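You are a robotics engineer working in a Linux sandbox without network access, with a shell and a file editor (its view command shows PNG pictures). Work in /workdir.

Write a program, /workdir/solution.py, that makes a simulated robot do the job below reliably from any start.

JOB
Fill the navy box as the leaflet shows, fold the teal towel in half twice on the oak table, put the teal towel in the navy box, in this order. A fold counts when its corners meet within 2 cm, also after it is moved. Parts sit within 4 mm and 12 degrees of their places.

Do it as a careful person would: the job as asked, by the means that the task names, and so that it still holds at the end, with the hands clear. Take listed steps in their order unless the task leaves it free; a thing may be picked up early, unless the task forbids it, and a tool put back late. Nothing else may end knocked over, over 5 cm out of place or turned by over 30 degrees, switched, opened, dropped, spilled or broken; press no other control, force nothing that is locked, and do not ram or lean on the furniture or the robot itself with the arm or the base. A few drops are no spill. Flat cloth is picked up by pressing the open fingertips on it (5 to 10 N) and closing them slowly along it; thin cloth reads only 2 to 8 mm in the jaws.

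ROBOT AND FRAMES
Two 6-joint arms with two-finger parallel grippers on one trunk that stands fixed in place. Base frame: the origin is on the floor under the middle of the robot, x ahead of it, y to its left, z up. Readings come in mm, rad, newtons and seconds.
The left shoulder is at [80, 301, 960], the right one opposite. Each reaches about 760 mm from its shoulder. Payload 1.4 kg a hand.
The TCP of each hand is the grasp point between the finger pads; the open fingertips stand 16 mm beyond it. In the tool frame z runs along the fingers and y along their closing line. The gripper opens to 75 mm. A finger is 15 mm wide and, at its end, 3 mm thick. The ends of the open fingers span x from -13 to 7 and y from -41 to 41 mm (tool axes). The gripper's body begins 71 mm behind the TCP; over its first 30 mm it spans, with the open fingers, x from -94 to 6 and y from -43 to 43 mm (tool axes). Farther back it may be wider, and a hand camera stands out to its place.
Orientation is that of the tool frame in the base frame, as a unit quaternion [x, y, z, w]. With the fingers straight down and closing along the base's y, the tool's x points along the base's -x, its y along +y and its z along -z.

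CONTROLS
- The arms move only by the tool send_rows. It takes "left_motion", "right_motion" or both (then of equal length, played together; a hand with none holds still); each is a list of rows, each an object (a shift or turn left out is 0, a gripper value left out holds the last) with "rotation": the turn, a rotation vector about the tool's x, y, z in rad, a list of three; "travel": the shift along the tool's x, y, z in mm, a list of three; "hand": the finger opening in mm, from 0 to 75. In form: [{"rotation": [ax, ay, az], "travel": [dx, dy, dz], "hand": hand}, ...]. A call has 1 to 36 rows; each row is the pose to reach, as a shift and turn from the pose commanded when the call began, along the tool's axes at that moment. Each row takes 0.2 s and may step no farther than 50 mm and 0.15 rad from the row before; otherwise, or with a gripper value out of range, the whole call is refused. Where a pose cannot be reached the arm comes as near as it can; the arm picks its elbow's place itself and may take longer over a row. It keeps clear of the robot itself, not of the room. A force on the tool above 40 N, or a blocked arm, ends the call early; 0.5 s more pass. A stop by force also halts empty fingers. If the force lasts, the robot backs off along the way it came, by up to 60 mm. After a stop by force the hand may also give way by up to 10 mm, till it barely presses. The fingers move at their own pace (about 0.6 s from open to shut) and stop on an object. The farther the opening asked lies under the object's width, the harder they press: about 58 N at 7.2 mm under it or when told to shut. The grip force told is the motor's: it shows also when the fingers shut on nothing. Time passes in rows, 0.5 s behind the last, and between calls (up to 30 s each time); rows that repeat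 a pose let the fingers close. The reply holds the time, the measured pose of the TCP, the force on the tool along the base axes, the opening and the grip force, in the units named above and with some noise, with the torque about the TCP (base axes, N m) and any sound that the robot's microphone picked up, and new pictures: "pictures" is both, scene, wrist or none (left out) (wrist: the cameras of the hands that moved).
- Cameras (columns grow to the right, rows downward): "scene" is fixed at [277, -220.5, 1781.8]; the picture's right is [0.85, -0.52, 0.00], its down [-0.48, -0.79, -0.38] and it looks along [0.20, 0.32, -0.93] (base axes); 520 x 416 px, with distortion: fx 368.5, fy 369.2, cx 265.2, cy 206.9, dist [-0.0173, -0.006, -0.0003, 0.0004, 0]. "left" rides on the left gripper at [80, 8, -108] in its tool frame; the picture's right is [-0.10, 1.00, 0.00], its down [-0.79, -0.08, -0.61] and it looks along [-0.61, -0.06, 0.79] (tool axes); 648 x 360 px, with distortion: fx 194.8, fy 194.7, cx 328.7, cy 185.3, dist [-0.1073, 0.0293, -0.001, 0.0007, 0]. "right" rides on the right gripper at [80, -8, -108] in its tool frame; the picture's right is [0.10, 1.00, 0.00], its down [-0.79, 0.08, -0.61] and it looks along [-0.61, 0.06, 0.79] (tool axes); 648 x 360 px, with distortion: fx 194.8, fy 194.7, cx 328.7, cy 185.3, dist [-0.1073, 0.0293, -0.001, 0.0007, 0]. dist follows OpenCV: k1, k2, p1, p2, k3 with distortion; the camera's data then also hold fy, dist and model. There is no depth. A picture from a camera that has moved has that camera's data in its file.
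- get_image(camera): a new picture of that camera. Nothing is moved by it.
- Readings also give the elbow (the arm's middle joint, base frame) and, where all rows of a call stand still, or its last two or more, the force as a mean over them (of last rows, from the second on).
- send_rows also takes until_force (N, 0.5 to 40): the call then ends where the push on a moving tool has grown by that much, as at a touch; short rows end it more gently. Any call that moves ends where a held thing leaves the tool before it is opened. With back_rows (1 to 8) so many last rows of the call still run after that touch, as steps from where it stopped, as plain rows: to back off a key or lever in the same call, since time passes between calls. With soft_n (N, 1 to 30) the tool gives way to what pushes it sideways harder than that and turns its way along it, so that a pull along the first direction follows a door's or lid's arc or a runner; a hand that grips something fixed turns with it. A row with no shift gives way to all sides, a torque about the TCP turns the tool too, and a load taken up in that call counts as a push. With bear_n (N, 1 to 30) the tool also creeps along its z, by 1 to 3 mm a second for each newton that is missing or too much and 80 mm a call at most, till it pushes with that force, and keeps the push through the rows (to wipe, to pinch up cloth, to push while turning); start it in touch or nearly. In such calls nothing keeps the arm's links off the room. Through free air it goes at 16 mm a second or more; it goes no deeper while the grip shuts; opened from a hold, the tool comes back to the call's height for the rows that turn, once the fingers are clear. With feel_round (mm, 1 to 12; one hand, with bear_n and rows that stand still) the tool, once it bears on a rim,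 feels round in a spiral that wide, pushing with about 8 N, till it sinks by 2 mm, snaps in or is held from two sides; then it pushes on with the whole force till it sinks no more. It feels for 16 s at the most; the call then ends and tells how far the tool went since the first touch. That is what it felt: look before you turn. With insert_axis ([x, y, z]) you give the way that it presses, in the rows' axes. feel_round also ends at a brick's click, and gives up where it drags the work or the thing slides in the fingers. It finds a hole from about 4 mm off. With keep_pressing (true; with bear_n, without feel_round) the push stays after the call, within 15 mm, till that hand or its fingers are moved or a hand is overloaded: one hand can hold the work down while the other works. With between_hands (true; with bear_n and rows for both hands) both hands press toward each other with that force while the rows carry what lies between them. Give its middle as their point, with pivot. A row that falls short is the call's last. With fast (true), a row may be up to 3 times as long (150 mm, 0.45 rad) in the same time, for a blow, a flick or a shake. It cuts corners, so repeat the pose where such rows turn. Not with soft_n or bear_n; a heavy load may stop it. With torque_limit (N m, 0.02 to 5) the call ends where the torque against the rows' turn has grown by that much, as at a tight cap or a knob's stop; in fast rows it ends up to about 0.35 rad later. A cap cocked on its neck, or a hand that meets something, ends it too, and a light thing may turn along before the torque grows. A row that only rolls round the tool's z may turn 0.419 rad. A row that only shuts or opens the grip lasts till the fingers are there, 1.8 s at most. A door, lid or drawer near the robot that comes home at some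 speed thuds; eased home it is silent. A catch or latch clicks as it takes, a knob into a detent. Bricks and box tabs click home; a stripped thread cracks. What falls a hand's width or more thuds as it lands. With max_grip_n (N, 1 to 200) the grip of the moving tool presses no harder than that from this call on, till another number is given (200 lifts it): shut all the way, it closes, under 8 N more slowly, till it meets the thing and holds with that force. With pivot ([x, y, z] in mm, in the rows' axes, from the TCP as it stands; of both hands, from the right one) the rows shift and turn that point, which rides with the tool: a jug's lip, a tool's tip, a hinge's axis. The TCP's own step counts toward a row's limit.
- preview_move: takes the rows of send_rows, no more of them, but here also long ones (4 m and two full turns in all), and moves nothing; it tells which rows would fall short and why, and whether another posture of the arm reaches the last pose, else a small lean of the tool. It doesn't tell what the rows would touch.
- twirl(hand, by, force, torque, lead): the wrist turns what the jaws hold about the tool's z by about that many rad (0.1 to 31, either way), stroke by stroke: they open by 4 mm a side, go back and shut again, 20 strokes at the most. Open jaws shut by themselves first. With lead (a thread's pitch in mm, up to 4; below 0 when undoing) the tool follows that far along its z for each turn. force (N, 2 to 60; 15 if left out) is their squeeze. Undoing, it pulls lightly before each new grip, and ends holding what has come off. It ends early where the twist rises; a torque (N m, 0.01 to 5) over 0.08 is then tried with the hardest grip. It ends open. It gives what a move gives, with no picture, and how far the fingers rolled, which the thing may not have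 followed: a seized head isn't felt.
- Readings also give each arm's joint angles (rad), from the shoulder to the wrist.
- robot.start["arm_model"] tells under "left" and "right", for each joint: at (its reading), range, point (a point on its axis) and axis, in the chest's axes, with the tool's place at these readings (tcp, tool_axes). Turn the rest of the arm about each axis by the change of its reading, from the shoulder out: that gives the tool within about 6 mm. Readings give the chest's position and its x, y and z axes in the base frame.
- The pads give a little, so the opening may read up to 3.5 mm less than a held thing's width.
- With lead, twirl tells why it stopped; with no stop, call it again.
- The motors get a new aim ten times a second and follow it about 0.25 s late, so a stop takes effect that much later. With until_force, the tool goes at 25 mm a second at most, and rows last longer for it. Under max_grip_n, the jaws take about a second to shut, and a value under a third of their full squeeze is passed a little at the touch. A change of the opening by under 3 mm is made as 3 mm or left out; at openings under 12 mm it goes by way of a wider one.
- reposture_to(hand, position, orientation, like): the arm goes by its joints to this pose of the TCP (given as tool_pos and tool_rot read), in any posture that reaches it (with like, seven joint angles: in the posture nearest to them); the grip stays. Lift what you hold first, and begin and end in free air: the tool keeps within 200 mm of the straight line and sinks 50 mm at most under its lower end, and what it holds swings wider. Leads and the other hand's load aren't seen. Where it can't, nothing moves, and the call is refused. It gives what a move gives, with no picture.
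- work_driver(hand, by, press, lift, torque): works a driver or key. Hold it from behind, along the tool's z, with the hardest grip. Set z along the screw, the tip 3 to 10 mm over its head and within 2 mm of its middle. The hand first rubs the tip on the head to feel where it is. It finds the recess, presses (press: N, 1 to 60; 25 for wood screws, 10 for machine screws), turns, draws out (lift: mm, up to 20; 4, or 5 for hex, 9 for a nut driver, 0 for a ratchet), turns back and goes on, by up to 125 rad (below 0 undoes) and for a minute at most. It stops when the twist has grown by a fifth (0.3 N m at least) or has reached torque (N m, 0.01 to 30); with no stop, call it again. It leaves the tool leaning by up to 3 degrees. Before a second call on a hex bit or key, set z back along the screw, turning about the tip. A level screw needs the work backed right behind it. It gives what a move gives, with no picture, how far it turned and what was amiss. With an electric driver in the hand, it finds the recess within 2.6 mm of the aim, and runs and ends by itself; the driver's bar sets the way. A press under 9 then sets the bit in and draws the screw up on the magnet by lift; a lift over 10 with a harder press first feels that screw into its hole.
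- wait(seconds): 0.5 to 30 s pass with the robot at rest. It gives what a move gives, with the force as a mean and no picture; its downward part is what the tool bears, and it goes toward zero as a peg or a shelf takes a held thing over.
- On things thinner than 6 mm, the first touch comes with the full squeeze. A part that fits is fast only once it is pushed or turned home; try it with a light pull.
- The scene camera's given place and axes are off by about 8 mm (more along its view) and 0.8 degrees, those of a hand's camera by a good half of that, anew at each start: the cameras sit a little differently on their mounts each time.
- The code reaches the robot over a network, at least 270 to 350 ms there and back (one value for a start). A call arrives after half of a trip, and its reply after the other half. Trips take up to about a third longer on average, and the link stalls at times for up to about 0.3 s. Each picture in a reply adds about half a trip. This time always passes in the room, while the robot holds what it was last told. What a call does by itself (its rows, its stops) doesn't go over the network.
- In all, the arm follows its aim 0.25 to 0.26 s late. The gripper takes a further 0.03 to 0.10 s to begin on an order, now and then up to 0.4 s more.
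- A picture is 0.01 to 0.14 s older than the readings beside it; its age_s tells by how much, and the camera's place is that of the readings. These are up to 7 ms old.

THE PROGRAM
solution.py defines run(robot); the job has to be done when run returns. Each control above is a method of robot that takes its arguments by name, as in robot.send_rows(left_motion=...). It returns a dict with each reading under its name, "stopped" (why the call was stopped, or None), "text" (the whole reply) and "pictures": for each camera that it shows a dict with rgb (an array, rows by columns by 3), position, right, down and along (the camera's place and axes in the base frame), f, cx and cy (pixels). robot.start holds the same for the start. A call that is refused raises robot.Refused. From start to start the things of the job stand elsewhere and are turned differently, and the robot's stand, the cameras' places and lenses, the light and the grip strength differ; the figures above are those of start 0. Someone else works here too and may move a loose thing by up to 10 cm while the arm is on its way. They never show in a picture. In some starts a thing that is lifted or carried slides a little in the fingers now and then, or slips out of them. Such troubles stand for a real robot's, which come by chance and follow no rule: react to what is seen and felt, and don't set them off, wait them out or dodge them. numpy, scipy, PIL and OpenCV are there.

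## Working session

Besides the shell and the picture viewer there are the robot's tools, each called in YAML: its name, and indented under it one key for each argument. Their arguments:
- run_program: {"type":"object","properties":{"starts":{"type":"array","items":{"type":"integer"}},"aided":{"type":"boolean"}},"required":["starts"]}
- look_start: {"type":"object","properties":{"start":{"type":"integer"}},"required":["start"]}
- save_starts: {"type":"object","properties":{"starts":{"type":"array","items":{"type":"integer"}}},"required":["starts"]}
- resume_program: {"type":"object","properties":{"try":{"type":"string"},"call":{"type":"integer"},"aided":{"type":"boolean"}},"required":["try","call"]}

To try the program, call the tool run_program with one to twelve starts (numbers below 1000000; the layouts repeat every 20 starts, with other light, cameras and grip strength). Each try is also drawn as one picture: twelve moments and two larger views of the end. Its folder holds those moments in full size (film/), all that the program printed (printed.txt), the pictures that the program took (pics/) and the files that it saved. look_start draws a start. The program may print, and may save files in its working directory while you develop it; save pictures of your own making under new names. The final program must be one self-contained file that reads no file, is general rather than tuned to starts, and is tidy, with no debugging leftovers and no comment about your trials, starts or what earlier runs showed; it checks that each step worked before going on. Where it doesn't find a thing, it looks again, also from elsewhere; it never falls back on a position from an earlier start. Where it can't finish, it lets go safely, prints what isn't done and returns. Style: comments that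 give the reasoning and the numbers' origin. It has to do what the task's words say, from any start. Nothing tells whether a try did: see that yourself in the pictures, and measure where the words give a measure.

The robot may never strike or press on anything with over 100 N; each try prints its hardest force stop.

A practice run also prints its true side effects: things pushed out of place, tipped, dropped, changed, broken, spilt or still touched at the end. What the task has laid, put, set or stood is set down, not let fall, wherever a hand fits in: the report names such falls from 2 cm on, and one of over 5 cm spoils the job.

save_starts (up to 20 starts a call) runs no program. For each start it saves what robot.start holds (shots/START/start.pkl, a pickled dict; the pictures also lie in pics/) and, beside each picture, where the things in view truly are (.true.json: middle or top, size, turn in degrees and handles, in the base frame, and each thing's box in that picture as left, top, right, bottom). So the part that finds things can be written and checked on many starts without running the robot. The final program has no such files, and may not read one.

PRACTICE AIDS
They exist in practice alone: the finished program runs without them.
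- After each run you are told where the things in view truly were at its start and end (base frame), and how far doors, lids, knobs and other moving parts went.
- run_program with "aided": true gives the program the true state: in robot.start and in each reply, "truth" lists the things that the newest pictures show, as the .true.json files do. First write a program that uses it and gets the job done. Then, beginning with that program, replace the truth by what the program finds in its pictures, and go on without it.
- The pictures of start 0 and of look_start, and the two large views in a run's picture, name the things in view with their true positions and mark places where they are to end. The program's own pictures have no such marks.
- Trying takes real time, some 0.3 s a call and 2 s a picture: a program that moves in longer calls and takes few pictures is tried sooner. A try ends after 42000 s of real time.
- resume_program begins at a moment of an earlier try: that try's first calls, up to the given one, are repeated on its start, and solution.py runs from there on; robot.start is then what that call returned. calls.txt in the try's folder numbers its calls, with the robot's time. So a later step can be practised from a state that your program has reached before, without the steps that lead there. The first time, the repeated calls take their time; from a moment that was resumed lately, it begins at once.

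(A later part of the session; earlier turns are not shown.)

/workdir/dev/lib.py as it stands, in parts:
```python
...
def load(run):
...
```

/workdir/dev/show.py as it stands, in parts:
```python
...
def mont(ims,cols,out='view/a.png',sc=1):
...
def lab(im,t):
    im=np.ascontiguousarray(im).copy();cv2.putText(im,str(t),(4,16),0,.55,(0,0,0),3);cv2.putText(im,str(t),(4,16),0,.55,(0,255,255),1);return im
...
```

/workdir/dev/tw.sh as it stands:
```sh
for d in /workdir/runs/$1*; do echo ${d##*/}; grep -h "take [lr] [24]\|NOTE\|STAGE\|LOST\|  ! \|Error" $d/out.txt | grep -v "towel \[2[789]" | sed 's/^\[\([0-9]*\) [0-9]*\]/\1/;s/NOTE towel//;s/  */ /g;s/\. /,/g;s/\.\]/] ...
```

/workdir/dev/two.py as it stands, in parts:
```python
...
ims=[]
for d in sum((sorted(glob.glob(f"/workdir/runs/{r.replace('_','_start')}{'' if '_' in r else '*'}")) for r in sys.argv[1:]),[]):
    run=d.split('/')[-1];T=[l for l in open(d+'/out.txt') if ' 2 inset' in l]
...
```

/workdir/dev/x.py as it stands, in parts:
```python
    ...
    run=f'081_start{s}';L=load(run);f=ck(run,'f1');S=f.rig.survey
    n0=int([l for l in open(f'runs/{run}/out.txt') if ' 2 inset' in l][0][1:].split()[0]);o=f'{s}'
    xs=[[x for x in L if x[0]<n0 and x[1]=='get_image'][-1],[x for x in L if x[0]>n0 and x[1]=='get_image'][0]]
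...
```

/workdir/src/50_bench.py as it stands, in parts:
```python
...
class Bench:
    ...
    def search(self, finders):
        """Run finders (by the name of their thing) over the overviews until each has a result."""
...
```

run_program:
  starts: [63,64,65,66,67,68,69,70,71,72,54,55]
  aided: true

```text
start 63: the program ran to its end; ended at 281 s after 142 calls; force stops 0; side effects: none; picture: runs/083_start63/film.png
truly, at the start (base frame, mm): white gift ball middle [634.0, 341.0, 761.0], turned -126.0 degrees; yellow gift ball middle [635.0, 433.0, 761.0], turned 81.0 degrees; pink gift ball middle [538.0, 486.0, 761.0], turned 173.0 degrees; orange golf tee middle [349.0, 337.0, 781.0], turned -92.0 degrees; orange golf tee middle [384.0, 337.0, 781.0], turned -92.0 degrees; orange golf tee middle [420.0, 335.0, 781.0], turned -92.0 degrees; orange golf tee middle [456.0, 334.0, 781.0], turned -92.0 degrees; silver pitch repairer middle [504.0, 331.0, 782.0], turned -92.0 degrees; red ball marker middle [554.0, 329.0, 766.0], turned -92.0 degrees; teal towel middle [476.0, 81.0, 743.0], its own corners [[322.0, 271.0, 743.0], [342.0, -109.0, 743.0], [620.0, -105.0, 743.0], [601.0, 275.0, 745.0]], 100% lying open; oak table top [640.0, 50.0, 740.0], turned -90.0 degrees; navy box top [561.0, -285.0, 746.0], turned -90.0 degrees; wooden stock block middle [457.0, 370.0, 751.0], turned -92.0 degrees; navy box middle [500.0, -285.0, 757.0], turned -90.0 degrees
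truly, at the end (base frame, mm): white gift ball middle [634.0, 341.0, 761.0], turned -126.0 degrees; yellow gift ball middle [635.0, 433.0, 761.0], turned 81.0 degrees; pink gift ball middle [384.0, 502.0, 773.0], turned -177.0 degrees; orange golf tee middle [350.0, 436.0, 781.0], turned -92.0 degrees; orange golf tee middle [384.0, 434.0, 781.0], turned -94.0 degrees; orange golf tee middle [423.0, 432.0, 781.0], turned -93.0 degrees; orange golf tee middle [459.0, 431.0, 781.0], turned -93.0 degrees; silver pitch repairer middle [503.0, 427.0, 782.0], turned -93.0 degrees; red ball marker middle [557.0, 424.0, 766.0], turned -93.0 degrees; teal towel middle [557.0, -301.0, 759.0], its own corners [[490.0, -220.0, 754.0], [474.0, -215.0, 761.0], [470.0, -222.0, 766.0], [490.0, -226.0, 749.0]], 29% lying open; oak table top [640.0, 50.0, 740.0], turned -90.0 degrees; navy box top [561.0, -285.0, 746.0], turned -90.0 degrees; navy box middle [500.0, -285.0, 757.0], turned -90.0 degrees; wooden stock block middle [458.0, 467.0, 751.0], turned -93.0 degrees

start 64: the program ran to its end; ended at 319 s after 165 calls; force stops 0; side effects: none; picture: runs/083_start64/film.png
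truly, at the start (base frame, mm): white gift ball middle [363.0, 558.0, 761.0], turned 81.0 degrees; yellow gift ball middle [232.0, 397.0, 761.0], turned -93.0 degrees; pink gift ball middle [465.0, 548.0, 761.0], turned 68.0 degrees; orange golf tee middle [297.0, 391.0, 781.0], turned -98.0 degrees; orange golf tee middle [332.0, 387.0, 781.0], turned -98.0 degrees; orange golf tee middle [368.0, 383.0, 781.0], turned -98.0 degrees; orange golf tee middle [403.0, 378.0, 781.0], turned -98.0 degrees; silver pitch repairer middle [451.0, 370.0, 782.0], turned -98.0 degrees; red ball marker middle [500.0, 364.0, 766.0], turned -98.0 degrees; teal towel middle [363.0, 115.0, 743.0], its own corners [[207.0, 303.0, 743.0], [231.0, -76.0, 743.0], [510.0, -69.0, 743.0], [485.0, 311.0, 745.0]], 100% lying open; oak table top [540.0, 100.0, 740.0], turned -90.0 degrees; navy box top [461.0, -235.0, 746.0], turned -90.0 degrees; wooden stock block middle [407.0, 414.0, 751.0], turned -98.0 degrees; navy box middle [400.0, -235.0, 757.0], turned -90.0 degrees; leaflet middle [702.0, 101.0, 873.0], turned -86.0 degrees
truly, at the end (base frame, mm): white gift ball middle [498.0, 490.0, 773.0], turned 72.0 degrees; yellow gift ball middle [232.0, 397.0, 761.0], turned -93.0 degrees; pink gift ball middle [340.0, 516.0, 773.0], turned 78.0 degrees; orange golf tee middle [298.0, 450.0, 781.0], turned -99.0 degrees; orange golf tee middle [334.0, 444.0, 781.0], turned -99.0 degrees; orange golf tee middle [370.0, 439.0, 781.0], turned -99.0 degrees; orange golf tee middle [405.0, 433.0, 781.0], turned -99.0 degrees; silver pitch repairer middle [453.0, 427.0, 782.0], turned -99.0 degrees; red ball marker middle [502.0, 418.0, 766.0], turned -100.0 degrees; teal towel middle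 [463.0, -251.0, 759.0], its own corners [[388.0, -170.0, 755.0], [381.0, -168.0, 765.0], [382.0, -177.0, 771.0], [391.0, -174.0, 749.0]], 27% lying open; oak table top [540.0, 100.0, 740.0], turned -90.0 degrees; navy box top [461.0, -235.0, 746.0], turned -90.0 degrees; navy box middle [400.0, -235.0, 757.0], turned -90.0 degrees; wooden stock block middle [409.0, 472.0, 751.0], turned -99.0 degrees

start 65: the program ran to its end; ended at 278 s after 141 calls; force stops 0; side effects: none; picture: runs/083_start65/film.png
truly, at the start (base frame, mm): white gift ball middle [637.0, 289.0, 761.0], turned -104.0 degrees; yellow gift ball middle [678.0, 412.0, 761.0], turned -31.0 degrees; pink gift ball middle [405.0, 460.0, 761.0], turned -106.0 degrees; orange golf tee middle [369.0, 295.0, 781.0], turned -90.0 degrees; orange golf tee middle [404.0, 296.0, 781.0], turned -90.0 degrees; orange golf tee middle [440.0, 296.0, 781.0], turned -90.0 degrees; orange golf tee middle [476.0, 296.0, 781.0], turned -90.0 degrees; silver pitch repairer middle [524.0, 295.0, 782.0], turned -90.0 degrees; red ball marker middle [574.0, 295.0, 766.0], turned -90.0 degrees; teal towel middle [528.0, 9.0, 743.0], its own corners [[384.0, 207.0, 743.0], [385.0, -174.0, 743.0], [663.0, -184.0, 743.0], [662.0, 197.0, 745.0]], 100% lying open; oak table top [640.0, 0.0, 740.0], turned -90.0 degrees; navy box top [561.0, -335.0, 746.0], turned -90.0 degrees; wooden stock block middle [475.0, 332.0, 751.0], turned -90.0 degrees; navy box middle [500.0, -335.0, 757.0], turned -90.0 degrees
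truly, at the end (base frame, mm): white gift ball middle [637.0, 289.0, 761.0], turned -104.0 degrees; yellow gift ball middle [678.0, 412.0, 761.0], turned -31.0 degrees; pink gift ball middle [401.0, 496.0, 773.0], turned -91.0 degrees; orange golf tee middle [370.0, 427.0, 781.0], turned -90.0 degrees; orange golf tee middle [406.0, 428.0, 781.0], turned -90.0 degrees; orange golf tee middle [442.0, 428.0, 781.0], turned -90.0 degrees; orange golf tee middle [478.0, 428.0, 781.0], turned -90.0 degrees; silver pitch repairer middle [525.0, 426.0, 782.0], turned -90.0 degrees; red ball marker middle [575.0, 427.0, 766.0], turned -90.0 degrees; teal towel middle [560.0, -353.0, 759.0], its own corners [[488.0, -273.0, 755.0], [486.0, -264.0, 768.0], [488.0, -271.0, 771.0], [491.0, -274.0, 749.0]], 27% lying open; oak table top [640.0, 0.0, 740.0], turned -90.0 degrees; navy box top [561.0, -335.0, 746.0], turned -90.0 degrees; navy box middle [500.0, -335.0, 757.0], turned -90.0 degrees; wooden stock block middle [476.0, 463.0, 751.0], turned -90.0 degrees

start 66: the program ran to its end; ended at 308 s after 155 calls; force stops 0; side effects: none; picture: runs/083_start66/film.png
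truly, at the start (base frame, mm): white gift ball middle [732.0, 383.0, 761.0], turned -121.0 degrees; yellow gift ball middle [488.0, 523.0, 761.0], turned -53.0 degrees; pink gift ball middle [414.0, 453.0, 761.0], turned 97.0 degrees; orange golf tee middle [369.0, 295.0, 781.0], turned -90.0 degrees; orange golf tee middle [404.0, 296.0, 781.0], turned -90.0 degrees; orange golf tee middle [440.0, 296.0, 781.0], turned -90.0 degrees; orange golf tee middle [476.0, 296.0, 781.0], turned -90.0 degrees; silver pitch repairer middle [524.0, 295.0, 782.0], turned -90.0 degrees; red ball marker middle [574.0, 295.0, 766.0], turned -90.0 degrees; teal towel middle [514.0, 6.0, 743.0], its own corners [[382.0, 212.0, 743.0], [360.0, -168.0, 743.0], [637.0, -194.0, 743.0], [659.0, 186.0, 745.0]], 100% lying open; oak table top [640.0, 0.0, 740.0], turned -90.0 degrees; navy box top [561.0, -335.0, 746.0], turned -90.0 degrees; navy box middle [500.0, -335.0, 757.0], turned -90.0 degrees; wooden stock block middle [475.0, 332.0, 751.0], turned -90.0 degrees
truly, at the end (base frame, mm): white gift ball middle [732.0, 383.0, 761.0], turned -121.0 degrees; yellow gift ball middle [565.0, 491.0, 773.0], turned 14.0 degrees; pink gift ball middle [405.0, 498.0, 773.0], turned 112.0 degrees; orange golf tee middle [372.0, 430.0, 781.0], turned -85.0 degrees; orange golf tee middle [407.0, 426.0, 781.0], turned -93.0 degrees; orange golf tee middle [443.0, 425.0, 781.0], turned -92.0 degrees; orange golf tee middle [479.0, 423.0, 781.0], turned -92.0 degrees; silver pitch repairer middle [526.0, 423.0, 782.0], turned -92.0 degrees; red ball marker middle [577.0, 419.0, 766.0], turned -92.0 degrees; teal towel middle [555.0, -350.0, 759.0], its own corners [[478.0, -279.0,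 754.0], [466.0, -271.0, 761.0], [464.0, -281.0, 768.0], [485.0, -279.0, 749.0]], 28% lying open; oak table top [640.0, 0.0, 740.0], turned -90.0 degrees; navy box top [561.0, -335.0, 746.0], turned -90.0 degrees; navy box middle [500.0, -335.0, 757.0], turned -90.0 degrees; wooden stock block middle [479.0, 462.0, 751.0], turned -92.0 degrees

start 67: the program ran to its end; ended at 298 s after 144 calls; force stops 0; side effects: none; picture: runs/083_start67/film.png
truly, at the start (base frame, mm): white gift ball middle [679.0, 73.0, 761.0], turned -90.0 degrees; yellow gift ball middle [656.0, -32.0, 761.0], turned 56.0 degrees; pink gift ball middle [440.0, 84.0, 761.0], turned -15.0 degrees; orange golf tee middle [280.0, -72.0, 781.0], turned -88.0 degrees; orange golf tee middle [315.0, -70.0, 781.0], turned -88.0 degrees; orange golf tee middle [351.0, -68.0, 781.0], turned -88.0 degrees; orange golf tee middle [387.0, -67.0, 781.0], turned -88.0 degrees; silver pitch repairer middle [435.0, -66.0, 782.0], turned -88.0 degrees; red ball marker middle [485.0, -63.0, 766.0], turned -88.0 degrees; teal towel middle [434.0, -338.0, 743.0], its own corners [[302.0, -132.0, 743.0], [281.0, -513.0, 743.0], [559.0, -538.0, 743.0], [579.0, -158.0, 745.0]], 100% lying open; oak table top [590.0, -350.0, 740.0], turned -90.0 degrees; navy box top [511.0, -685.0, 746.0], turned -90.0 degrees; navy box middle [450.0, -685.0, 757.0], turned -90.0 degrees; wooden stock block middle [384.0, -30.0, 751.0], turned -88.0 degrees
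truly, at the end (base frame, mm): white gift ball middle [679.0, 73.0, 761.0], turned -90.0 degrees; yellow gift ball middle [656.0, -32.0, 761.0], turned 56.0 degrees; pink gift ball middle [309.0, 48.0, 773.0], turned -51.0 degrees; orange golf tee middle [279.0, -22.0, 781.0], turned -86.0 degrees; orange golf tee middle [315.0, -20.0, 781.0], turned -86.0 degrees; orange golf tee middle [351.0, -18.0, 781.0], turned -87.0 degrees; orange golf tee middle [387.0, -20.0, 781.0], turned -87.0 degrees; silver pitch repairer middle [436.0, -17.0, 782.0], turned -88.0 degrees; red ball marker middle [488.0, -16.0, 766.0], turned -88.0 degrees; teal towel middle [519.0, -697.0, 759.0], its own corners [[446.0, -610.0, 755.0], [443.0, -612.0, 767.0], [447.0, -618.0, 773.0], [444.0, -617.0, 749.0]], 26% lying open; oak table top [590.0, -350.0, 740.0], turned -90.0 degrees; navy box top [511.0, -685.0, 746.0], turned -90.0 degrees; navy box middle [450.0, -685.0, 757.0], turned -90.0 degrees; leaflet middle [784.0, -429.0, 873.0], turned -98.0 degrees

start 68: the program ran to its end; ended at 234 s after 119 calls; force stops 0; side effects: none; picture: runs/083_start68/film.png
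truly, at the start (base frame, mm): white gift ball middle [649.0, 503.0, 761.0], turned -113.0 degrees; yellow gift ball middle [612.0, 366.0, 761.0], turned -71.0 degrees; pink gift ball middle [415.0, 590.0, 761.0], turned 15.0 degrees; orange golf tee middle [315.0, 341.0, 781.0], turned -90.0 degrees; orange golf tee middle [350.0, 342.0, 781.0], turned -90.0 degrees; orange golf tee middle [386.0, 342.0, 781.0], turned -90.0 degrees; orange golf tee middle [422.0, 342.0, 781.0], turned -90.0 degrees; silver pitch repairer middle [470.0, 341.0, 782.0], turned -90.0 degrees; red ball marker middle [520.0, 341.0, 766.0], turned -90.0 degrees; teal towel middle [506.0, 89.0, 743.0], its own corners [[352.0, 279.0, 743.0], [372.0, -101.0, 743.0], [651.0, -96.0, 743.0], [630.0, 284.0, 745.0]], 100% lying open; oak table top [590.0, 50.0, 740.0], turned -90.0 degrees; navy box top [511.0, -285.0, 746.0], turned -90.0 degrees; navy box middle [450.0, -285.0, 757.0], turned -90.0 degrees; wooden stock block middle [421.0, 379.0, 751.0], turned -90.0 degrees
truly, at the end (base frame, mm): white gift ball middle [649.0, 503.0, 761.0], turned -113.0 degrees; yellow gift ball middle [612.0, 366.0, 761.0], turned -71.0 degrees; pink gift ball middle [415.0, 590.0, 761.0], turned 15.0 degrees; orange golf tee middle [314.0, 428.0, 781.0], turned -91.0 degrees; orange golf tee middle [349.0, 428.0, 781.0], turned -91.0 degrees; orange golf tee middle [385.0, 427.0, 781.0], turned -90.0 degrees; orange golf tee middle [421.0, 426.0, 781.0], turned -91.0 degrees; silver pitch repairer middle [468.0, 424.0, 782.0], turned -91.0 degrees; red ball marker middle [521.0, 425.0, 766.0], turned -90.0 degrees; teal towel middle [369.0, 248.0, 753.0], its own corners [[307.0, 339.0, 747.0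], [306.0, 339.0, 762.0], [301.0, 328.0, 765.0], [308.0, 330.0, 743.0]], 27% lying open; oak table top [590.0, 50.0, 740.0], turned -90.0 degrees; navy box top [511.0, -285.0, 746.0], turned -90.0 degrees; wooden stock block middle [421.0, 462.0, 751.0], turned -91.0 degrees; navy box middle [450.0, -285.0, 757.0], turned -90.0 degrees
k]()
         ~~~~~~~~~~~~~~~~~~~~~~~~~~~~~~~~~~~~~~~~~~~~^^
  File "solution.py", line 2295, in lay_in_box
    start = self.take(pinch, (70,))
  File "solution.py", line 2164, in take
    pinch.take(corner)
    ~~~~~~~~~~^^^^^^^^
  File "solution.py", line 2414, in take
    try: _take(self,corner)
         ~~~~~^^^^^^^^^^^^^
  File "solution.py", line 2071, in take
    raise Lost
<run_path>.Lost

start 69: the program ran to its end; ended at 276 s after 129 calls; force stops 0; side effects: none; picture: runs/083_start69/film.png
truly, at the start (base frame, mm): white gift ball middle [271.0, 455.0, 761.0], turned -138.0 degrees; yellow gift ball middle [720.0, 427.0, 761.0], turned 55.0 degrees; pink gift ball middle [629.0, 578.0, 761.0], turned 149.0 degrees; orange golf tee middle [325.0, 369.0, 781.0], turned -88.0 degrees; orange golf tee middle [360.0, 371.0, 781.0], turned -88.0 degrees; orange golf tee middle [396.0, 373.0, 781.0], turned -88.0 degrees; orange golf tee middle [432.0, 374.0, 781.0], turned -88.0 degrees; silver pitch repairer middle [480.0, 375.0, 782.0], turned -88.0 degrees; red ball marker middle [530.0, 377.0, 766.0], turned -88.0 degrees; teal towel middle [406.0, 129.0, 743.0], its own corners [[248.0, 315.0, 743.0], [277.0, -64.0, 743.0], [555.0, -53.0, 743.0], [526.0, 326.0, 745.0]], 100% lying open; oak table top [590.0, 100.0, 740.0], turned -90.0 degrees; navy box top [511.0, -235.0, 746.0], turned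 -90.0 degrees; navy box middle [450.0, -235.0, 757.0], turned -90.0 degrees; wooden stock block middle [429.0, 411.0, 751.0], turned -88.0 degrees
truly, at the end (base frame, mm): white gift ball middle [271.0, 455.0, 761.0], turned -138.0 degrees; yellow gift ball middle [720.0, 427.0, 761.0], turned 55.0 degrees; pink gift ball middle [629.0, 578.0, 761.0], turned 149.0 degrees; orange golf tee middle [324.0, 422.0, 781.0], turned -90.0 degrees; orange golf tee middle [358.0, 427.0, 781.0], turned -87.0 degrees; orange golf tee middle [394.0, 428.0, 781.0], turned -89.0 degrees; orange golf tee middle [430.0, 429.0, 781.0], turned -88.0 degrees; silver pitch repairer middle [477.0, 430.0, 782.0], turned -88.0 degrees; red ball marker middle [531.0, 433.0, 766.0], turned -88.0 degrees; teal towel middle [506.0, -245.0, 759.0], its own corners [[430.0, -158.0, 754.0], [429.0, -164.0, 766.0], [430.0, -169.0, 771.0], [433.0, -166.0, 749.0]], 27% lying open; oak table top [590.0, 100.0, 740.0], turned -90.0 degrees; navy box top [511.0, -235.0, 746.0], turned -90.0 degrees; navy box middle [450.0, -235.0, 757.0], turned -90.0 degrees; wooden stock block middle [429.0, 465.0, 751.0], turned -88.0 degrees

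start 70: the program ran to its end; ended at 286 s after 142 calls; force stops 0; side effects: none; picture: runs/083_start70/film.png
truly, at the start (base frame, mm): white gift ball middle [520.0, 449.0, 761.0], turned -154.0 degrees; yellow gift ball middle [711.0, 340.0, 761.0], turned -168.0 degrees; pink gift ball middle [628.0, 257.0, 761.0], turned -13.0 degrees; orange golf tee middle [351.0, 289.0, 781.0], turned -92.0 degrees; orange golf tee middle [387.0, 290.0, 781.0], turned -92.0 degrees; orange golf tee middle [423.0, 288.0, 781.0], turned -92.0 degrees; orange golf tee middle [459.0, 287.0, 781.0], turned -92.0 degrees; silver pitch repairer middle [506.0, 285.0, 782.0], turned -92.0 degrees; red ball marker middle [557.0, 283.0, 766.0], turned -92.0 degrees; teal towel middle [558.0, 37.0, 743.0], its own corners [[421.0, 239.0, 743.0], [409.0, -141.0, 743.0], [686.0, -160.0, 743.0], [699.0, 220.0, 745.0]], 100% lying open; oak table top [640.0, 0.0, 740.0], turned -90.0 degrees; navy box top [561.0, -335.0, 746.0], turned -90.0 degrees; wooden stock block middle [458.0, 324.0, 751.0], turned -92.0 degrees; navy box middle [500.0, -335.0, 757.0], turned -90.0 degrees
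truly, at the end (base frame, mm): white gift ball middle [385.0, 498.0, 773.0], turned 158.0 degrees; yellow gift ball middle [711.0, 340.0, 761.0], turned -168.0 degrees; pink gift ball middle [628.0, 257.0, 761.0], turned -13.0 degrees; orange golf tee middle [351.0, 430.0, 781.0], turned -92.0 degrees; orange golf tee middle [387.0, 429.0, 781.0], turned -92.0 degrees; orange golf tee middle [423.0, 428.0, 781.0], turned -92.0 degrees; orange golf tee middle [459.0, 427.0, 781.0], turned -91.0 degrees; silver pitch repairer middle [507.0, 424.0, 782.0], turned -92.0 degrees; red ball marker middle [557.0, 424.0, 766.0], turned -92.0 degrees; teal towel middle [564.0, -348.0, 759.0], its own corners [[502.0, -265.0, 754.0], [494.0, -255.0, 764.0], [488.0, -257.0, 769.0], [505.0, -271.0, 749.0]], 29% lying open; oak table top [640.0, 0.0, 740.0], turned -90.0 degrees; navy box top [561.0, -335.0, 746.0], turned -90.0 degrees; navy box middle [500.0, -335.0, 757.0], turned -90.0 degrees; wooden stock block middle [459.0, 463.0, 751.0], turned -92.0 degrees

start 71: the program ran to its end; ended at 274 s after 141 calls; force stops 0; side effects: none; picture: runs/083_start71/film.png
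truly, at the start (base frame, mm): white gift ball middle [678.0, 444.0, 761.0], turned 19.0 degrees; yellow gift ball middle [605.0, 315.0, 761.0], turned 119.0 degrees; pink gift ball middle [340.0, 525.0, 761.0], turned 150.0 degrees; orange golf tee middle [319.0, 345.0, 781.0], turned -90.0 degrees; orange golf tee middle [354.0, 346.0, 781.0], turned -90.0 degrees; orange golf tee middle [390.0, 346.0, 781.0], turned -90.0 degrees; orange golf tee middle [426.0, 346.0, 781.0], turned -90.0 degrees; silver pitch repairer middle [474.0, 345.0, 782.0], turned -90.0 degrees; red ball marker middle [524.0, 345.0, 766.0], turned -90.0 degrees; teal towel middle [451.0, 53.0, 743.0], its own corners [[308.0, 251.0, 743.0], [307.0, -129.0, 743.0], [585.0, -140.0, 743.0], [586.0, 240.0, 745.0]], 100% lying open; oak table top [590.0, 50.0, 740.0], turned -90.0 degrees; navy box top [511.0, -285.0, 746.0], turned -90.0 degrees; wooden stock block middle [425.0, 382.0, 751.0], turned -90.0 degrees; navy box middle [450.0, -285.0, 757.0], turned -90.0 degrees
truly, at the end (base frame, mm): white gift ball middle [678.0, 444.0, 761.0], turned 19.0 degrees; yellow gift ball middle [605.0, 315.0, 761.0], turned 119.0 degrees; pink gift ball middle [350.0, 471.0, 773.0], turned 163.0 degrees; orange golf tee middle [315.0, 400.0, 781.0], turned -91.0 degrees; orange golf tee middle [352.0, 403.0, 781.0], turned -90.0 degrees; orange golf tee middle [388.0, 403.0, 781.0], turned -90.0 degrees; orange golf tee middle [424.0, 403.0, 781.0], turned -90.0 degrees; silver pitch repairer middle [472.0, 401.0, 782.0], turned -90.0 degrees; red ball marker middle [523.0, 402.0, 766.0], turned -90.0 degrees; teal towel middle [507.0, -300.0, 759.0], its own corners [[439.0, -218.0,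 754.0], [429.0, -212.0, 764.0], [426.0, -218.0, 768.0], [445.0, -224.0, 749.0]], 28% lying open; oak table top [590.0, 50.0, 740.0], turned -90.0 degrees; navy box top [511.0, -285.0, 746.0], turned -90.0 degrees; navy box middle [450.0, -285.0, 757.0], turned -90.0 degrees; wooden stock block middle [424.0, 438.0, 751.0], turned -90.0 degrees

start 72: the program ran to its end; ended at 266 s after 129 calls; force stops 0; side effects: none; picture: runs/083_start72/film.png
truly, at the start (base frame, mm): white gift ball middle [381.0, 582.0, 761.0], turned -11.0 degrees; yellow gift ball middle [665.0, 368.0, 761.0], turned -10.0 degrees; pink gift ball middle [597.0, 580.0, 761.0], turned -14.0 degrees; orange golf tee middle [309.0, 384.0, 781.0], turned -95.0 degrees; orange golf tee middle [345.0, 382.0, 781.0], turned -95.0 degrees; orange golf tee middle [381.0, 379.0, 781.0], turned -95.0 degrees; orange golf tee middle [416.0, 376.0, 781.0], turned -95.0 degrees; silver pitch repairer middle [464.0, 371.0, 782.0], turned -95.0 degrees; red ball marker middle [514.0, 367.0, 766.0], turned -95.0 degrees; teal towel middle [470.0, 98.0, 743.0], its own corners [[326.0, 296.0, 743.0], [327.0, -85.0, 743.0], [605.0, -95.0, 743.0], [604.0, 286.0, 745.0]], 100% lying open; oak table top [590.0, 100.0, 740.0], turned -90.0 degrees; navy box top [511.0, -235.0, 746.0], turned -90.0 degrees; wooden stock block middle [418.0, 413.0, 751.0], turned -95.0 degrees; navy box middle [450.0, -235.0, 757.0], turned -90.0 degrees
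truly, at the end (base frame, mm): white gift ball middle [381.0, 582.0, 761.0], turned -11.0 degrees; yellow gift ball middle [665.0, 368.0, 761.0], turned -10.0 degrees; pink gift ball middle [597.0, 580.0, 761.0], turned -14.0 degrees; orange golf tee middle [305.0, 443.0, 781.0], turned -95.0 degrees; orange golf tee middle [341.0, 440.0, 781.0], turned -96.0 degrees; orange golf tee middle [377.0, 437.0, 781.0], turned -98.0 degrees; orange golf tee middle [415.0, 433.0, 781.0], turned -96.0 degrees; silver pitch repairer middle [460.0, 428.0, 782.0], turned -95.0 degrees; red ball marker middle [513.0, 424.0, 766.0], turned -95.0 degrees; teal towel middle [511.0, -245.0, 759.0], its own corners [[443.0, -159.0, 755.0], [434.0, -161.0, 766.0], [426.0, -173.0, 768.0], [446.0, -165.0, 749.0]], 29% lying open; oak table top [590.0, 100.0, 740.0], turned -90.0 degrees; navy box top [511.0, -235.0, 746.0], turned -90.0 degrees; navy box middle [450.0, -235.0, 757.0], turned -90.0 degrees; wooden stock block middle [416.0, 469.0, 751.0], turned -95.0 degrees

start 54: the program ran to its end; ended at 258 s after 127 calls; force stops 0; side effects: none; picture: runs/083_start54/film.png
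truly, at the start (base frame, mm): white gift ball middle [671.0, 379.0, 761.0], turned -27.0 degrees; yellow gift ball middle [424.0, 549.0, 761.0], turned -74.0 degrees; pink gift ball middle [598.0, 331.0, 761.0], turned 121.0 degrees; orange golf tee middle [319.0, 345.0, 781.0], turned -90.0 degrees; orange golf tee middle [354.0, 346.0, 781.0], turned -90.0 degrees; orange golf tee middle [390.0, 346.0, 781.0], turned -90.0 degrees; orange golf tee middle [426.0, 346.0, 781.0], turned -90.0 degrees; silver pitch repairer middle [474.0, 345.0, 782.0], turned -90.0 degrees; red ball marker middle [524.0, 345.0, 766.0], turned -90.0 degrees; teal towel middle [508.0, 72.0, 743.0], its own corners [[360.0, 267.0, 743.0], [369.0, -114.0, 743.0], [647.0, -118.0, 743.0], [638.0, 263.0, 745.0]], 100% lying open; oak table top [590.0, 50.0, 740.0], turned -90.0 degrees; navy box top [511.0, -285.0, 746.0], turned -90.0 degrees; wooden stock block middle [425.0, 382.0, 751.0], turned -90.0 degrees; navy box middle [450.0, -285.0, 757.0], turned -90.0 degrees
truly, at the end (base frame, mm): white gift ball middle [671.0, 379.0, 761.0], turned -27.0 degrees; yellow gift ball middle [424.0, 549.0, 761.0], turned -74.0 degrees; pink gift ball middle [598.0, 331.0, 761.0], turned 121.0 degrees; orange golf tee middle [319.0, 403.0, 781.0], turned -86.0 degrees; orange golf tee middle [352.0, 403.0, 781.0], turned -88.0 degrees; orange golf tee middle [388.0, 401.0, 781.0], turned -102.0 degrees; orange golf tee middle [426.0, 399.0, 781.0], turned -91.0 degrees; silver pitch repairer middle [472.0, 401.0, 782.0], turned -90.0 degrees; red ball marker middle [525.0, 399.0, 766.0], turned -91.0 degrees; teal towel middle [503.0, -291.0, 759.0], its own corners [[424.0, -217.0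, 754.0], [428.0, -194.0, 769.0], [428.0, -218.0, 772.0], [430.0, -219.0, 749.0]], 28% lying open; oak table top [590.0, 50.0, 740.0], turned -90.0 degrees; navy box top [511.0, -285.0, 746.0], turned -90.0 degrees; navy box middle [450.0, -285.0, 757.0], turned -90.0 degrees; wooden stock block middle [425.0, 438.0, 751.0], turned -90.0 degrees

start 55: the program ran to its end; ended at 260 s after 126 calls; force stops 0; side effects: none; picture: runs/083_start55/film.png
truly, at the start (base frame, mm): white gift ball middle [537.0, 347.0, 761.0], turned 102.0 degrees; yellow gift ball middle [559.0, 453.0, 761.0], turned 8.0 degrees; pink gift ball middle [316.0, 575.0, 761.0], turned -87.0 degrees; orange golf tee middle [269.0, 395.0, 781.0], turned -90.0 degrees; orange golf tee middle [304.0, 396.0, 781.0], turned -90.0 degrees; orange golf tee middle [340.0, 396.0, 781.0], turned -90.0 degrees; orange golf tee middle [376.0, 396.0, 781.0], turned -90.0 degrees; silver pitch repairer middle [424.0, 395.0, 782.0], turned -90.0 degrees; red ball marker middle [474.0, 395.0, 766.0], turned -90.0 degrees; teal towel middle [432.0, 142.0, 743.0], its own corners [[287.0, 339.0, 743.0], [290.0, -42.0, 743.0], [568.0, -50.0, 743.0], [565.0, 331.0, 745.0]], 100% lying open; oak table top [540.0, 100.0, 740.0], turned -90.0 degrees; navy box top [461.0, -235.0, 746.0], turned -90.0 degrees; wooden stock block middle [375.0, 432.0, 751.0], turned -90.0 degrees; navy box middle [400.0, -235.0, 757.0], turned -90.0 degrees; leaflet middle [690.0, 87.0, 873.0], turned -89.0 degrees
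truly, at the end (base frame, mm): white gift ball middle [537.0, 347.0, 761.0], turned 102.0 degrees; yellow gift ball middle [559.0, 453.0, 761.0], turned 8.0 degrees; pink gift ball middle [316.0, 575.0, 761.0], turned -87.0 degrees; orange golf tee middle [262.0, 426.0, 781.0], turned -89.0 degrees; orange golf tee middle [298.0, 426.0, 781.0], turned -89.0 degrees; orange golf tee middle [334.0, 426.0, 781.0], turned -89.0 degrees; orange golf tee middle [370.0, 426.0, 781.0], turned -90.0 degrees; silver pitch repairer middle [417.0, 426.0, 782.0], turned -90.0 degrees; red ball marker middle [470.0, 427.0, 766.0], turned -90.0 degrees; teal towel middle [444.0, -248.0, 760.0], its own corners [[364.0, -180.0, 763.0], [365.0, -160.0, 778.0], [365.0, -184.0, 777.0], [365.0, -182.0, 749.0]], 26% lying open; oak table top [540.0, 100.0, 740.0], turned -90.0 degrees; navy box top [461.0, -235.0, 746.0], turned -90.0 degrees; navy box middle [400.0, -235.0, 757.0], turned -90.0 degrees; wooden stock block middle [371.0, 464.0, 751.0], turned -90.0 degrees; leaflet middle [690.0, 87.0, 873.0], turned -89.0 degrees
```

```bash
cd /workdir && sh dev/tw.sh 083 | sed 's/! stopped in row \([0-9]*\) (\(.\)[a-z]* hand): the held[^|]*/slip\2\1/g' | cut -c1-420
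```

```text
083_start54
98 [150,378] L[-1,9] R[-7,12] gap96|105 l 2 [44,52] tip [48,41] op 6.3 F 9.0 0.20/0.0|112 [139,190] 2nd[-3,5] 3rd[9,24] top[8,3] z[5,19,23] ** 26|118 r 4 [69,38] tip [78,54] op 8.1 F 4.0 0.20/0.0|127 [159,208] 2nd[-6,2] 3rd[-2,25] top[-2,1] z[5,20,23] ** 25 bay[-8,-7]|
083_start55
95 [150,379] L[-2,6] R[-3,11] gap67|102 l 2 [44,52] tip [46,41] op 9.0 F 8.0 0.20/0.0|109 [139,190] 2nd[-2,3] 3rd[10,19] top[4,-4] z[5,20,24] ** 24|117 r 4 [69,36] tip [76,45] op 8.0 F 8.0 0.20/0.0|126 [149,202] 2nd[-1,2] 3rd[0,22] top[0,-2] z[14,29,28] ** 24 bay[-14,-11]|
083_start63
110 [147,381] L[1,8] R[-2,11] gap119|117 l 2 [43,51] tip [48,36] op 8.9 F 8.0 0.30/0.0|124 [141,195] 2nd[1,6] 3rd[-10,10] top[-12,1] z[5,14,19] ** 14|133 r 4 [69,37] tip [78,40] op 8.2 F 11.0 0.25/0.0|142 [160,199] 2nd[0,6] 3rd[-16,11] top[-20,4] z[5,12,17] ** 20 bay[-5,-9]|
083_start64
132 [146,388] L[2,9] R[-3,13] gap92|140 l 2 [45,54] tip [51,41] op 7.4 F 8.0 0.20/0.0|147 [141,187] 2nd[1,7] 3rd[1,9] top[0,-3] z[6,18,22] ** 12|156 r 4 [69,36] tip [74,39] op 8.8 F 10.0 0.20/0.0|165 [149,192] 2nd[-3,4] 3rd[-10,6] top[-9,-3] z[6,16,22] ** 12 bay[ -0,-14]|
083_start65
85 slipl9|111 [147,382] L[1,8] R[-4,13] gap172|118 l 2 [44,52] tip [48,41] op 7.8 F 6.0 0.20/0.0|125 [141,184] 2nd[0,5] 3rd[3,10] top[3,1] z[6,20,21] ** 10|132 r 4 [71,39] tip [75,54] op 8.4 F 4.0 0.30/0.0|141 [167,200] 2nd[-3,1] 3rd[-5,10] top[-3,3] z[6,19,22] ** 11 bay[ 3,-13]|
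083_start66
126 [146,379] L[-1,9] R[-1,13] gap168|132 l 2 [46,50] tip [54,46] op 5.4 F 5.0 0.30/0.0|139 [136,190] 2nd[-1,10] 3rd[-5,15] top[-7,4] z[4,16,22] ** 16|146 r 4 [69,37] tip [76,44] op 9.3 F 8.0 0.35/0.0|155 [163,199] 2nd[-7,0] 3rd[-19,8] top[-21,-2] z[5,12,19] ** 21 bay[ -3,-10]|
083_start67
116 [147,377] L[ 5,10] R[-9,15] gap66|123 r 2 [44,52] tip [51,44] op 6.8 F 7.0 0.20/0.0|130 [142,183] 2nd[4,8] 3rd[3,8] top[9,1] z[5,19,25] ** 9|135 r 4 [68,39] tip [76,42] op 8.7 F 9.0 0.20/0.0|144 [156,211] 2nd[2,7] 3rd[-1,5] top[3,-1] z[6,18,24] ** 8 bay[ 11,-15]|
083_start68
96 [148,378] L[-2,9] R[-3,14] gap123|102 l 2 [42,53] tip [49,48] op 7.1 F 4.0 0.20/0.0|109 [138,188] 2nd[-2,9] 3rd[0,10] top[-5,1] z[5,19,21] ** 10|114 r 4 [69,40] tip [69,18] op 54.1 F 8.0 0.20/0.0|114 LOST|
083_start69
98 [151,387] L[ 1,10] R[-6,13] gap70|105 l 2 [44,53] tip [48,40] op 8.2 F 8.0 0.20/0.0|112 [138,182] 2nd[0,9] 3rd[4,4] top[7,-1] z[4,19,23] ** 12|120 r 4 [70,37] tip [77,46] op 8.6 F 6.0 0.20/0.0|129 [159,197] 2nd[-3,8] 3rd[-4,2] top[-3,-3] z[5,17,22] ** 11 bay[-6,-5]|
083_start70
111 [149,376] L[-2,7] R[-5,13] gap167|118 l 2 [46,50] tip [50,37] op 8.5 F 7.0 0.30/0.0|125 [138,198] 2nd[-3,6] 3rd[-4,12] top[-10,6] z[5,19,20] ** 13|133 r 4 [70,37] tip [79,45] op 8.1 F 5.0 0.30/0.0|142 [151,199] 2nd[-3,6] 3rd[-11,16] top[-17,14] z[5,15,20] ** 22 bay[ 0,-0]|
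083_start71
109 [148,386] L[-5,8] R[-3,12] gap94|117 l 2 [45,52] tip [48,36] op 8.5 F 7.0 0.25/0.0|124 [137,190] 2nd[-5,7] 3rd[-10,10] top[-11,4] z[5,17,20] ** 14|132 r 4 [68,38] tip [78,45] op 8.5 F 9.0 0.20/0.0|141 [156,197] 2nd[-6,6] 3rd[-16,12] top[-19,6] z[5,15,19] ** 20 bay[-2,-7]|
083_start72
98 [148,382] L[0,9] R[-1,12] gap68|104 l 2 [44,55] tip [50,48] op 6.9 F 3.0 0.20/0.0|111 [138,188] 2nd[-1,9] 3rd[-1,7] top[-5,-2] z[5,18,21] ** 12|120 r 4 [69,39] tip [74,45] op 8.6 F 9.0 0.20/0.0|129 [160,195] 2nd[-3,6] 3rd[-12,4] top[-20,-8] z[6,17,19] ** 22 bay[ 1,-7]|
```

```bash
cd /workdir; cat dev/lib.py; sh dev/tw.sh 081 | sed 's/! stopped in row \([0-9]*\) (\(.\)[a-z]* hand): the held[^|]*/slip\2\1/g' | cut -c1-220 | sed 's/^[0-9]* \[[0-9,]*\]//;s/gap[0-9]*//' | paste - -
```

```text
import glob,pickle,sys,json
for _f in sorted(glob.glob('/workdir/src/*.py')): exec(compile(open(_f).read(),_f,'exec'))
from show import mont,lab,scat
np.set_printoptions(precision=2,suppress=True,linewidth=170)
def load(run):
    import os
    f=open(glob.glob(f'/workdir/runs/{run}*/log.pkl' if '_' not in run else f'/workdir/runs/{run}/log.pkl')[0],'rb');L=[]
    while True:
        try: n,name,kw,r=pickle.load(f)
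        except EOFError: return L
        for v in r['pictures'].values(): v['rgb']=cv2.imdecode(v['rgb'],1)
        if name=='get_image': r={**L[-1][3],**r}
        L.append((n,name,kw,r))
def mk(r,h):
    v=View(h,r['pictures'][h])
    if h!='scene':
        v.joints=joints_of(h,r[h+'_joint angles']);v.read=forward(h,v.joints)[0];v.opening=r[h+'_gripper_width']
    return v
def old(run):
    return pickle.load(open(f'/workdir/runs/{run}/log.pkl','rb'))
def top(v,pose,z,xr,yr,sc=3):
    xs=np.arange(xr[0],xr[1],1/sc);ys=np.arange(yr[1],yr[0],-1/sc)
    P=np.stack(np.broadcast_arrays(xs[None,:],ys[:,None],z),-1)
    return np.clip(v.colours(v.project(pose@P)),0,255).astype(np.uint8)[...,::-1].copy()
def shot(s):
    st=pickle.load(open(f'/workdir/shots/{s}/start.pkl','rb'));T={}
    for c in('left','right','scene'):
        for t in json.load(open(f'/workdir/shots/{s}/pics/000_{c}.true.json'))['things']:
            if 'centre' in t: T[t['name']]=t
    return st,T
class _U(pickle.Unpickler):
    def persistent_load(self,k): return None if k in('robot','none') else globals()[k[2:]]
def ck(run,tag): return _U(open(glob.glob(f'/workdir/runs/{run}*/ck_{tag}.pkl' if '_' not in run else f'/workdir/runs/{run}/ck_{tag}.pkl')[0],'rb')).load()[1]
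def vw(L,n,survey,h=None):
    r=[x for x in L if x[0]>=n and x[1]=='get_image'][0][3];h=h or list(r['pictures'])[0]
    return survey.place(mk(r,h))
def draw(v,pts,crop,sc=6,cols=((0,255,255),(255,0,255),(255,255,0),(0,0,255))):
    im=cv2.resize(np.clip(v.rgb,0,255).astype(np.uint8)[crop[1]:crop[3],crop[0]:crop[2],::-1],None,fx=sc,fy=sc,interpolation=cv2.INTER_CUBIC)
    for P,c in zip(pts,cols):
        for p in np.atleast_2d(P): cv2.circle(im,tuple(int(x) for x in (p-crop[:2]+0.5)*sc),1,c,-1)
    return im
def aims(L,h):
    """per send_rows call of this arm: n, list of aim joints per row, reading joints"""
    aim=forward(h,joints_of(h,L[0][3][h+'_joint angles']))[0];out=[]
    for n,name,kw,r in L[1:]:
        q=joints_of(h,r[h+'_joint angles'])
        if name=='send_rows' and h+'_motion' in kw:
            ps=[aim@Pose(x['travel'],turn(x['rotation'])) for x in kw[h+'_motion']]
            out.append((n,[inverse(h,aim)]+[inverse(h,p) for p in ps],q,r));aim=ps[-1]
        if name=='reposture_to' and kw['hand']==h: aim=Pose(kw['position'],Rotation.from_quat(kw['orientation']).as_matrix())
        elif name=='send_rows' and r['stopped']: aim=forward(h,q)[0]
    return out
081_start56	78 NOTE step 6.5|109 [148,377] L[-1,9] R[-4,12] |116 l 2 [44,57] tip [52,43] op 6.6 F 7.0 0.20/0.0|123 [138,186] 2nd[-2,8] 3rd[2,-2] top[1,-11] z[5,20,22] ** 19|
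081_start61	89 NOTE step 5.5|120 [146,378] L[-3,-2] R[-7,13] |127 l 2 [43,57] tip [52,47] op 6.2 F 7.0 0.20/0.0|134 [142,184] 2nd[-3,-3] 3rd[4,-9] top[9,-16] z[8,31,32] ** 18|
081_start62	81 NOTE step 6.5|112 [152,391] L[-1,8] R[ 3,12] |119 slipl14|120 l 2 [43,58] tip [50,45] op 7.6 F 9.0 0.25/0.0|128 [140,187] 2nd[-1,8] 3rd[9,11] top[3,0] z[5,18,17] ** 14|
081_start64	99 NOTE step 5.5|134 [147,382] L[ 6,10] R[-2,15] |140 l 2 [43,59] tip [50,55] op 5.8 F 4.0 0.20/0.0|147 [145,188] 2nd[6,10] 3rd[6,1] top[12,-10] z[1,20,25] ** 21|
081_start66	93 NOTE step 4.5|125 [145,382] L[-1,8] R[-4,14] |131 slipl15|132 l 2 [44,59] tip [51,53] op 6.1 F 10.0 0.20/0.0|140 [139,189] 2nd[0,8] 3rd[-1,-7] top[-2,-16] z[3,19,23] ** 24|
081_start68	64 NOTE step 6.5|95 [148,382] L[0,9] R[-4,12] |101 slipl14|102 l 2 [43,58] tip [50,52] op 7.8 F 5.0 0.20/0.0|110 [143,192] 2nd[0,6] 3rd[4,-6] top[5,-17] z[5,21,21] ** 24|
081_start69	65 NOTE step 4.5|96 [149,384] L[ 2,10] R[-3,13] |102 l 2 [43,58] tip [50,50] op 8.2 F 5.0 0.20/0.0|109 [140,185] 2nd[2,9] 3rd[3,-3] top[4,-13] z[3,15,21] ** 22|
081_start70	78 NOTE step 5.5|109 [148,381] L[-1,9] R[-7,13] |116 l 2 [43,58] tip [47,46] op 8.5 F 6.0 0.35/0.0|123 [138,182] 2nd[-2,9] 3rd[5,14] top[5,2] z[5,21,29] ** 15|
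081_start72	66 NOTE step 4.5|97 [148,380] L[-2,7] R[-5,11] |105 l 2 [43,60] tip [48,49] op 7.7 F 8.0 0.20/0.0|112 [142,182] 2nd[-2,7] 3rd[3,1] top[3,-11] z[5,21,22] ** 19|
```

```bash
cd /workdir && cat > dev/mid2.py <<'E'
"""mid-flip pictures, larger"""
from lib import *
ims=[]
for d in sum((sorted(glob.glob(f"/workdir/runs/{r.replace('_','_start')}{'' if '_' in r else '*'}")) for r in sys.argv[1:]),[]):
    run=d.split('/')[-1];T=[l for l in open(d+'/out.txt') if ' 2 inset' in l];S=[l for l in open(d+'/out.txt') if '3rd[' in l]
    if not T: continue
    n0=int(T[-1][1:].split()[0])
    x=[x for x in load(run) if x[0]>=n0 and x[1]=='get_image'][0]
    im=list(x[3]['pictures'].values())[0]['rgb'][0:260,170:470]
    im=im[...,::-1].astype(np.float32);ims.append(lab(np.clip(im*125/im.mean(),0,255).astype(np.uint8),run[-2:]+' '+re.search(r'3rd.*top\S*',S[0]).group(0)))
mont(ims,4)
E
python3 dev/mid2.py 083
```

```text
(no output)
```

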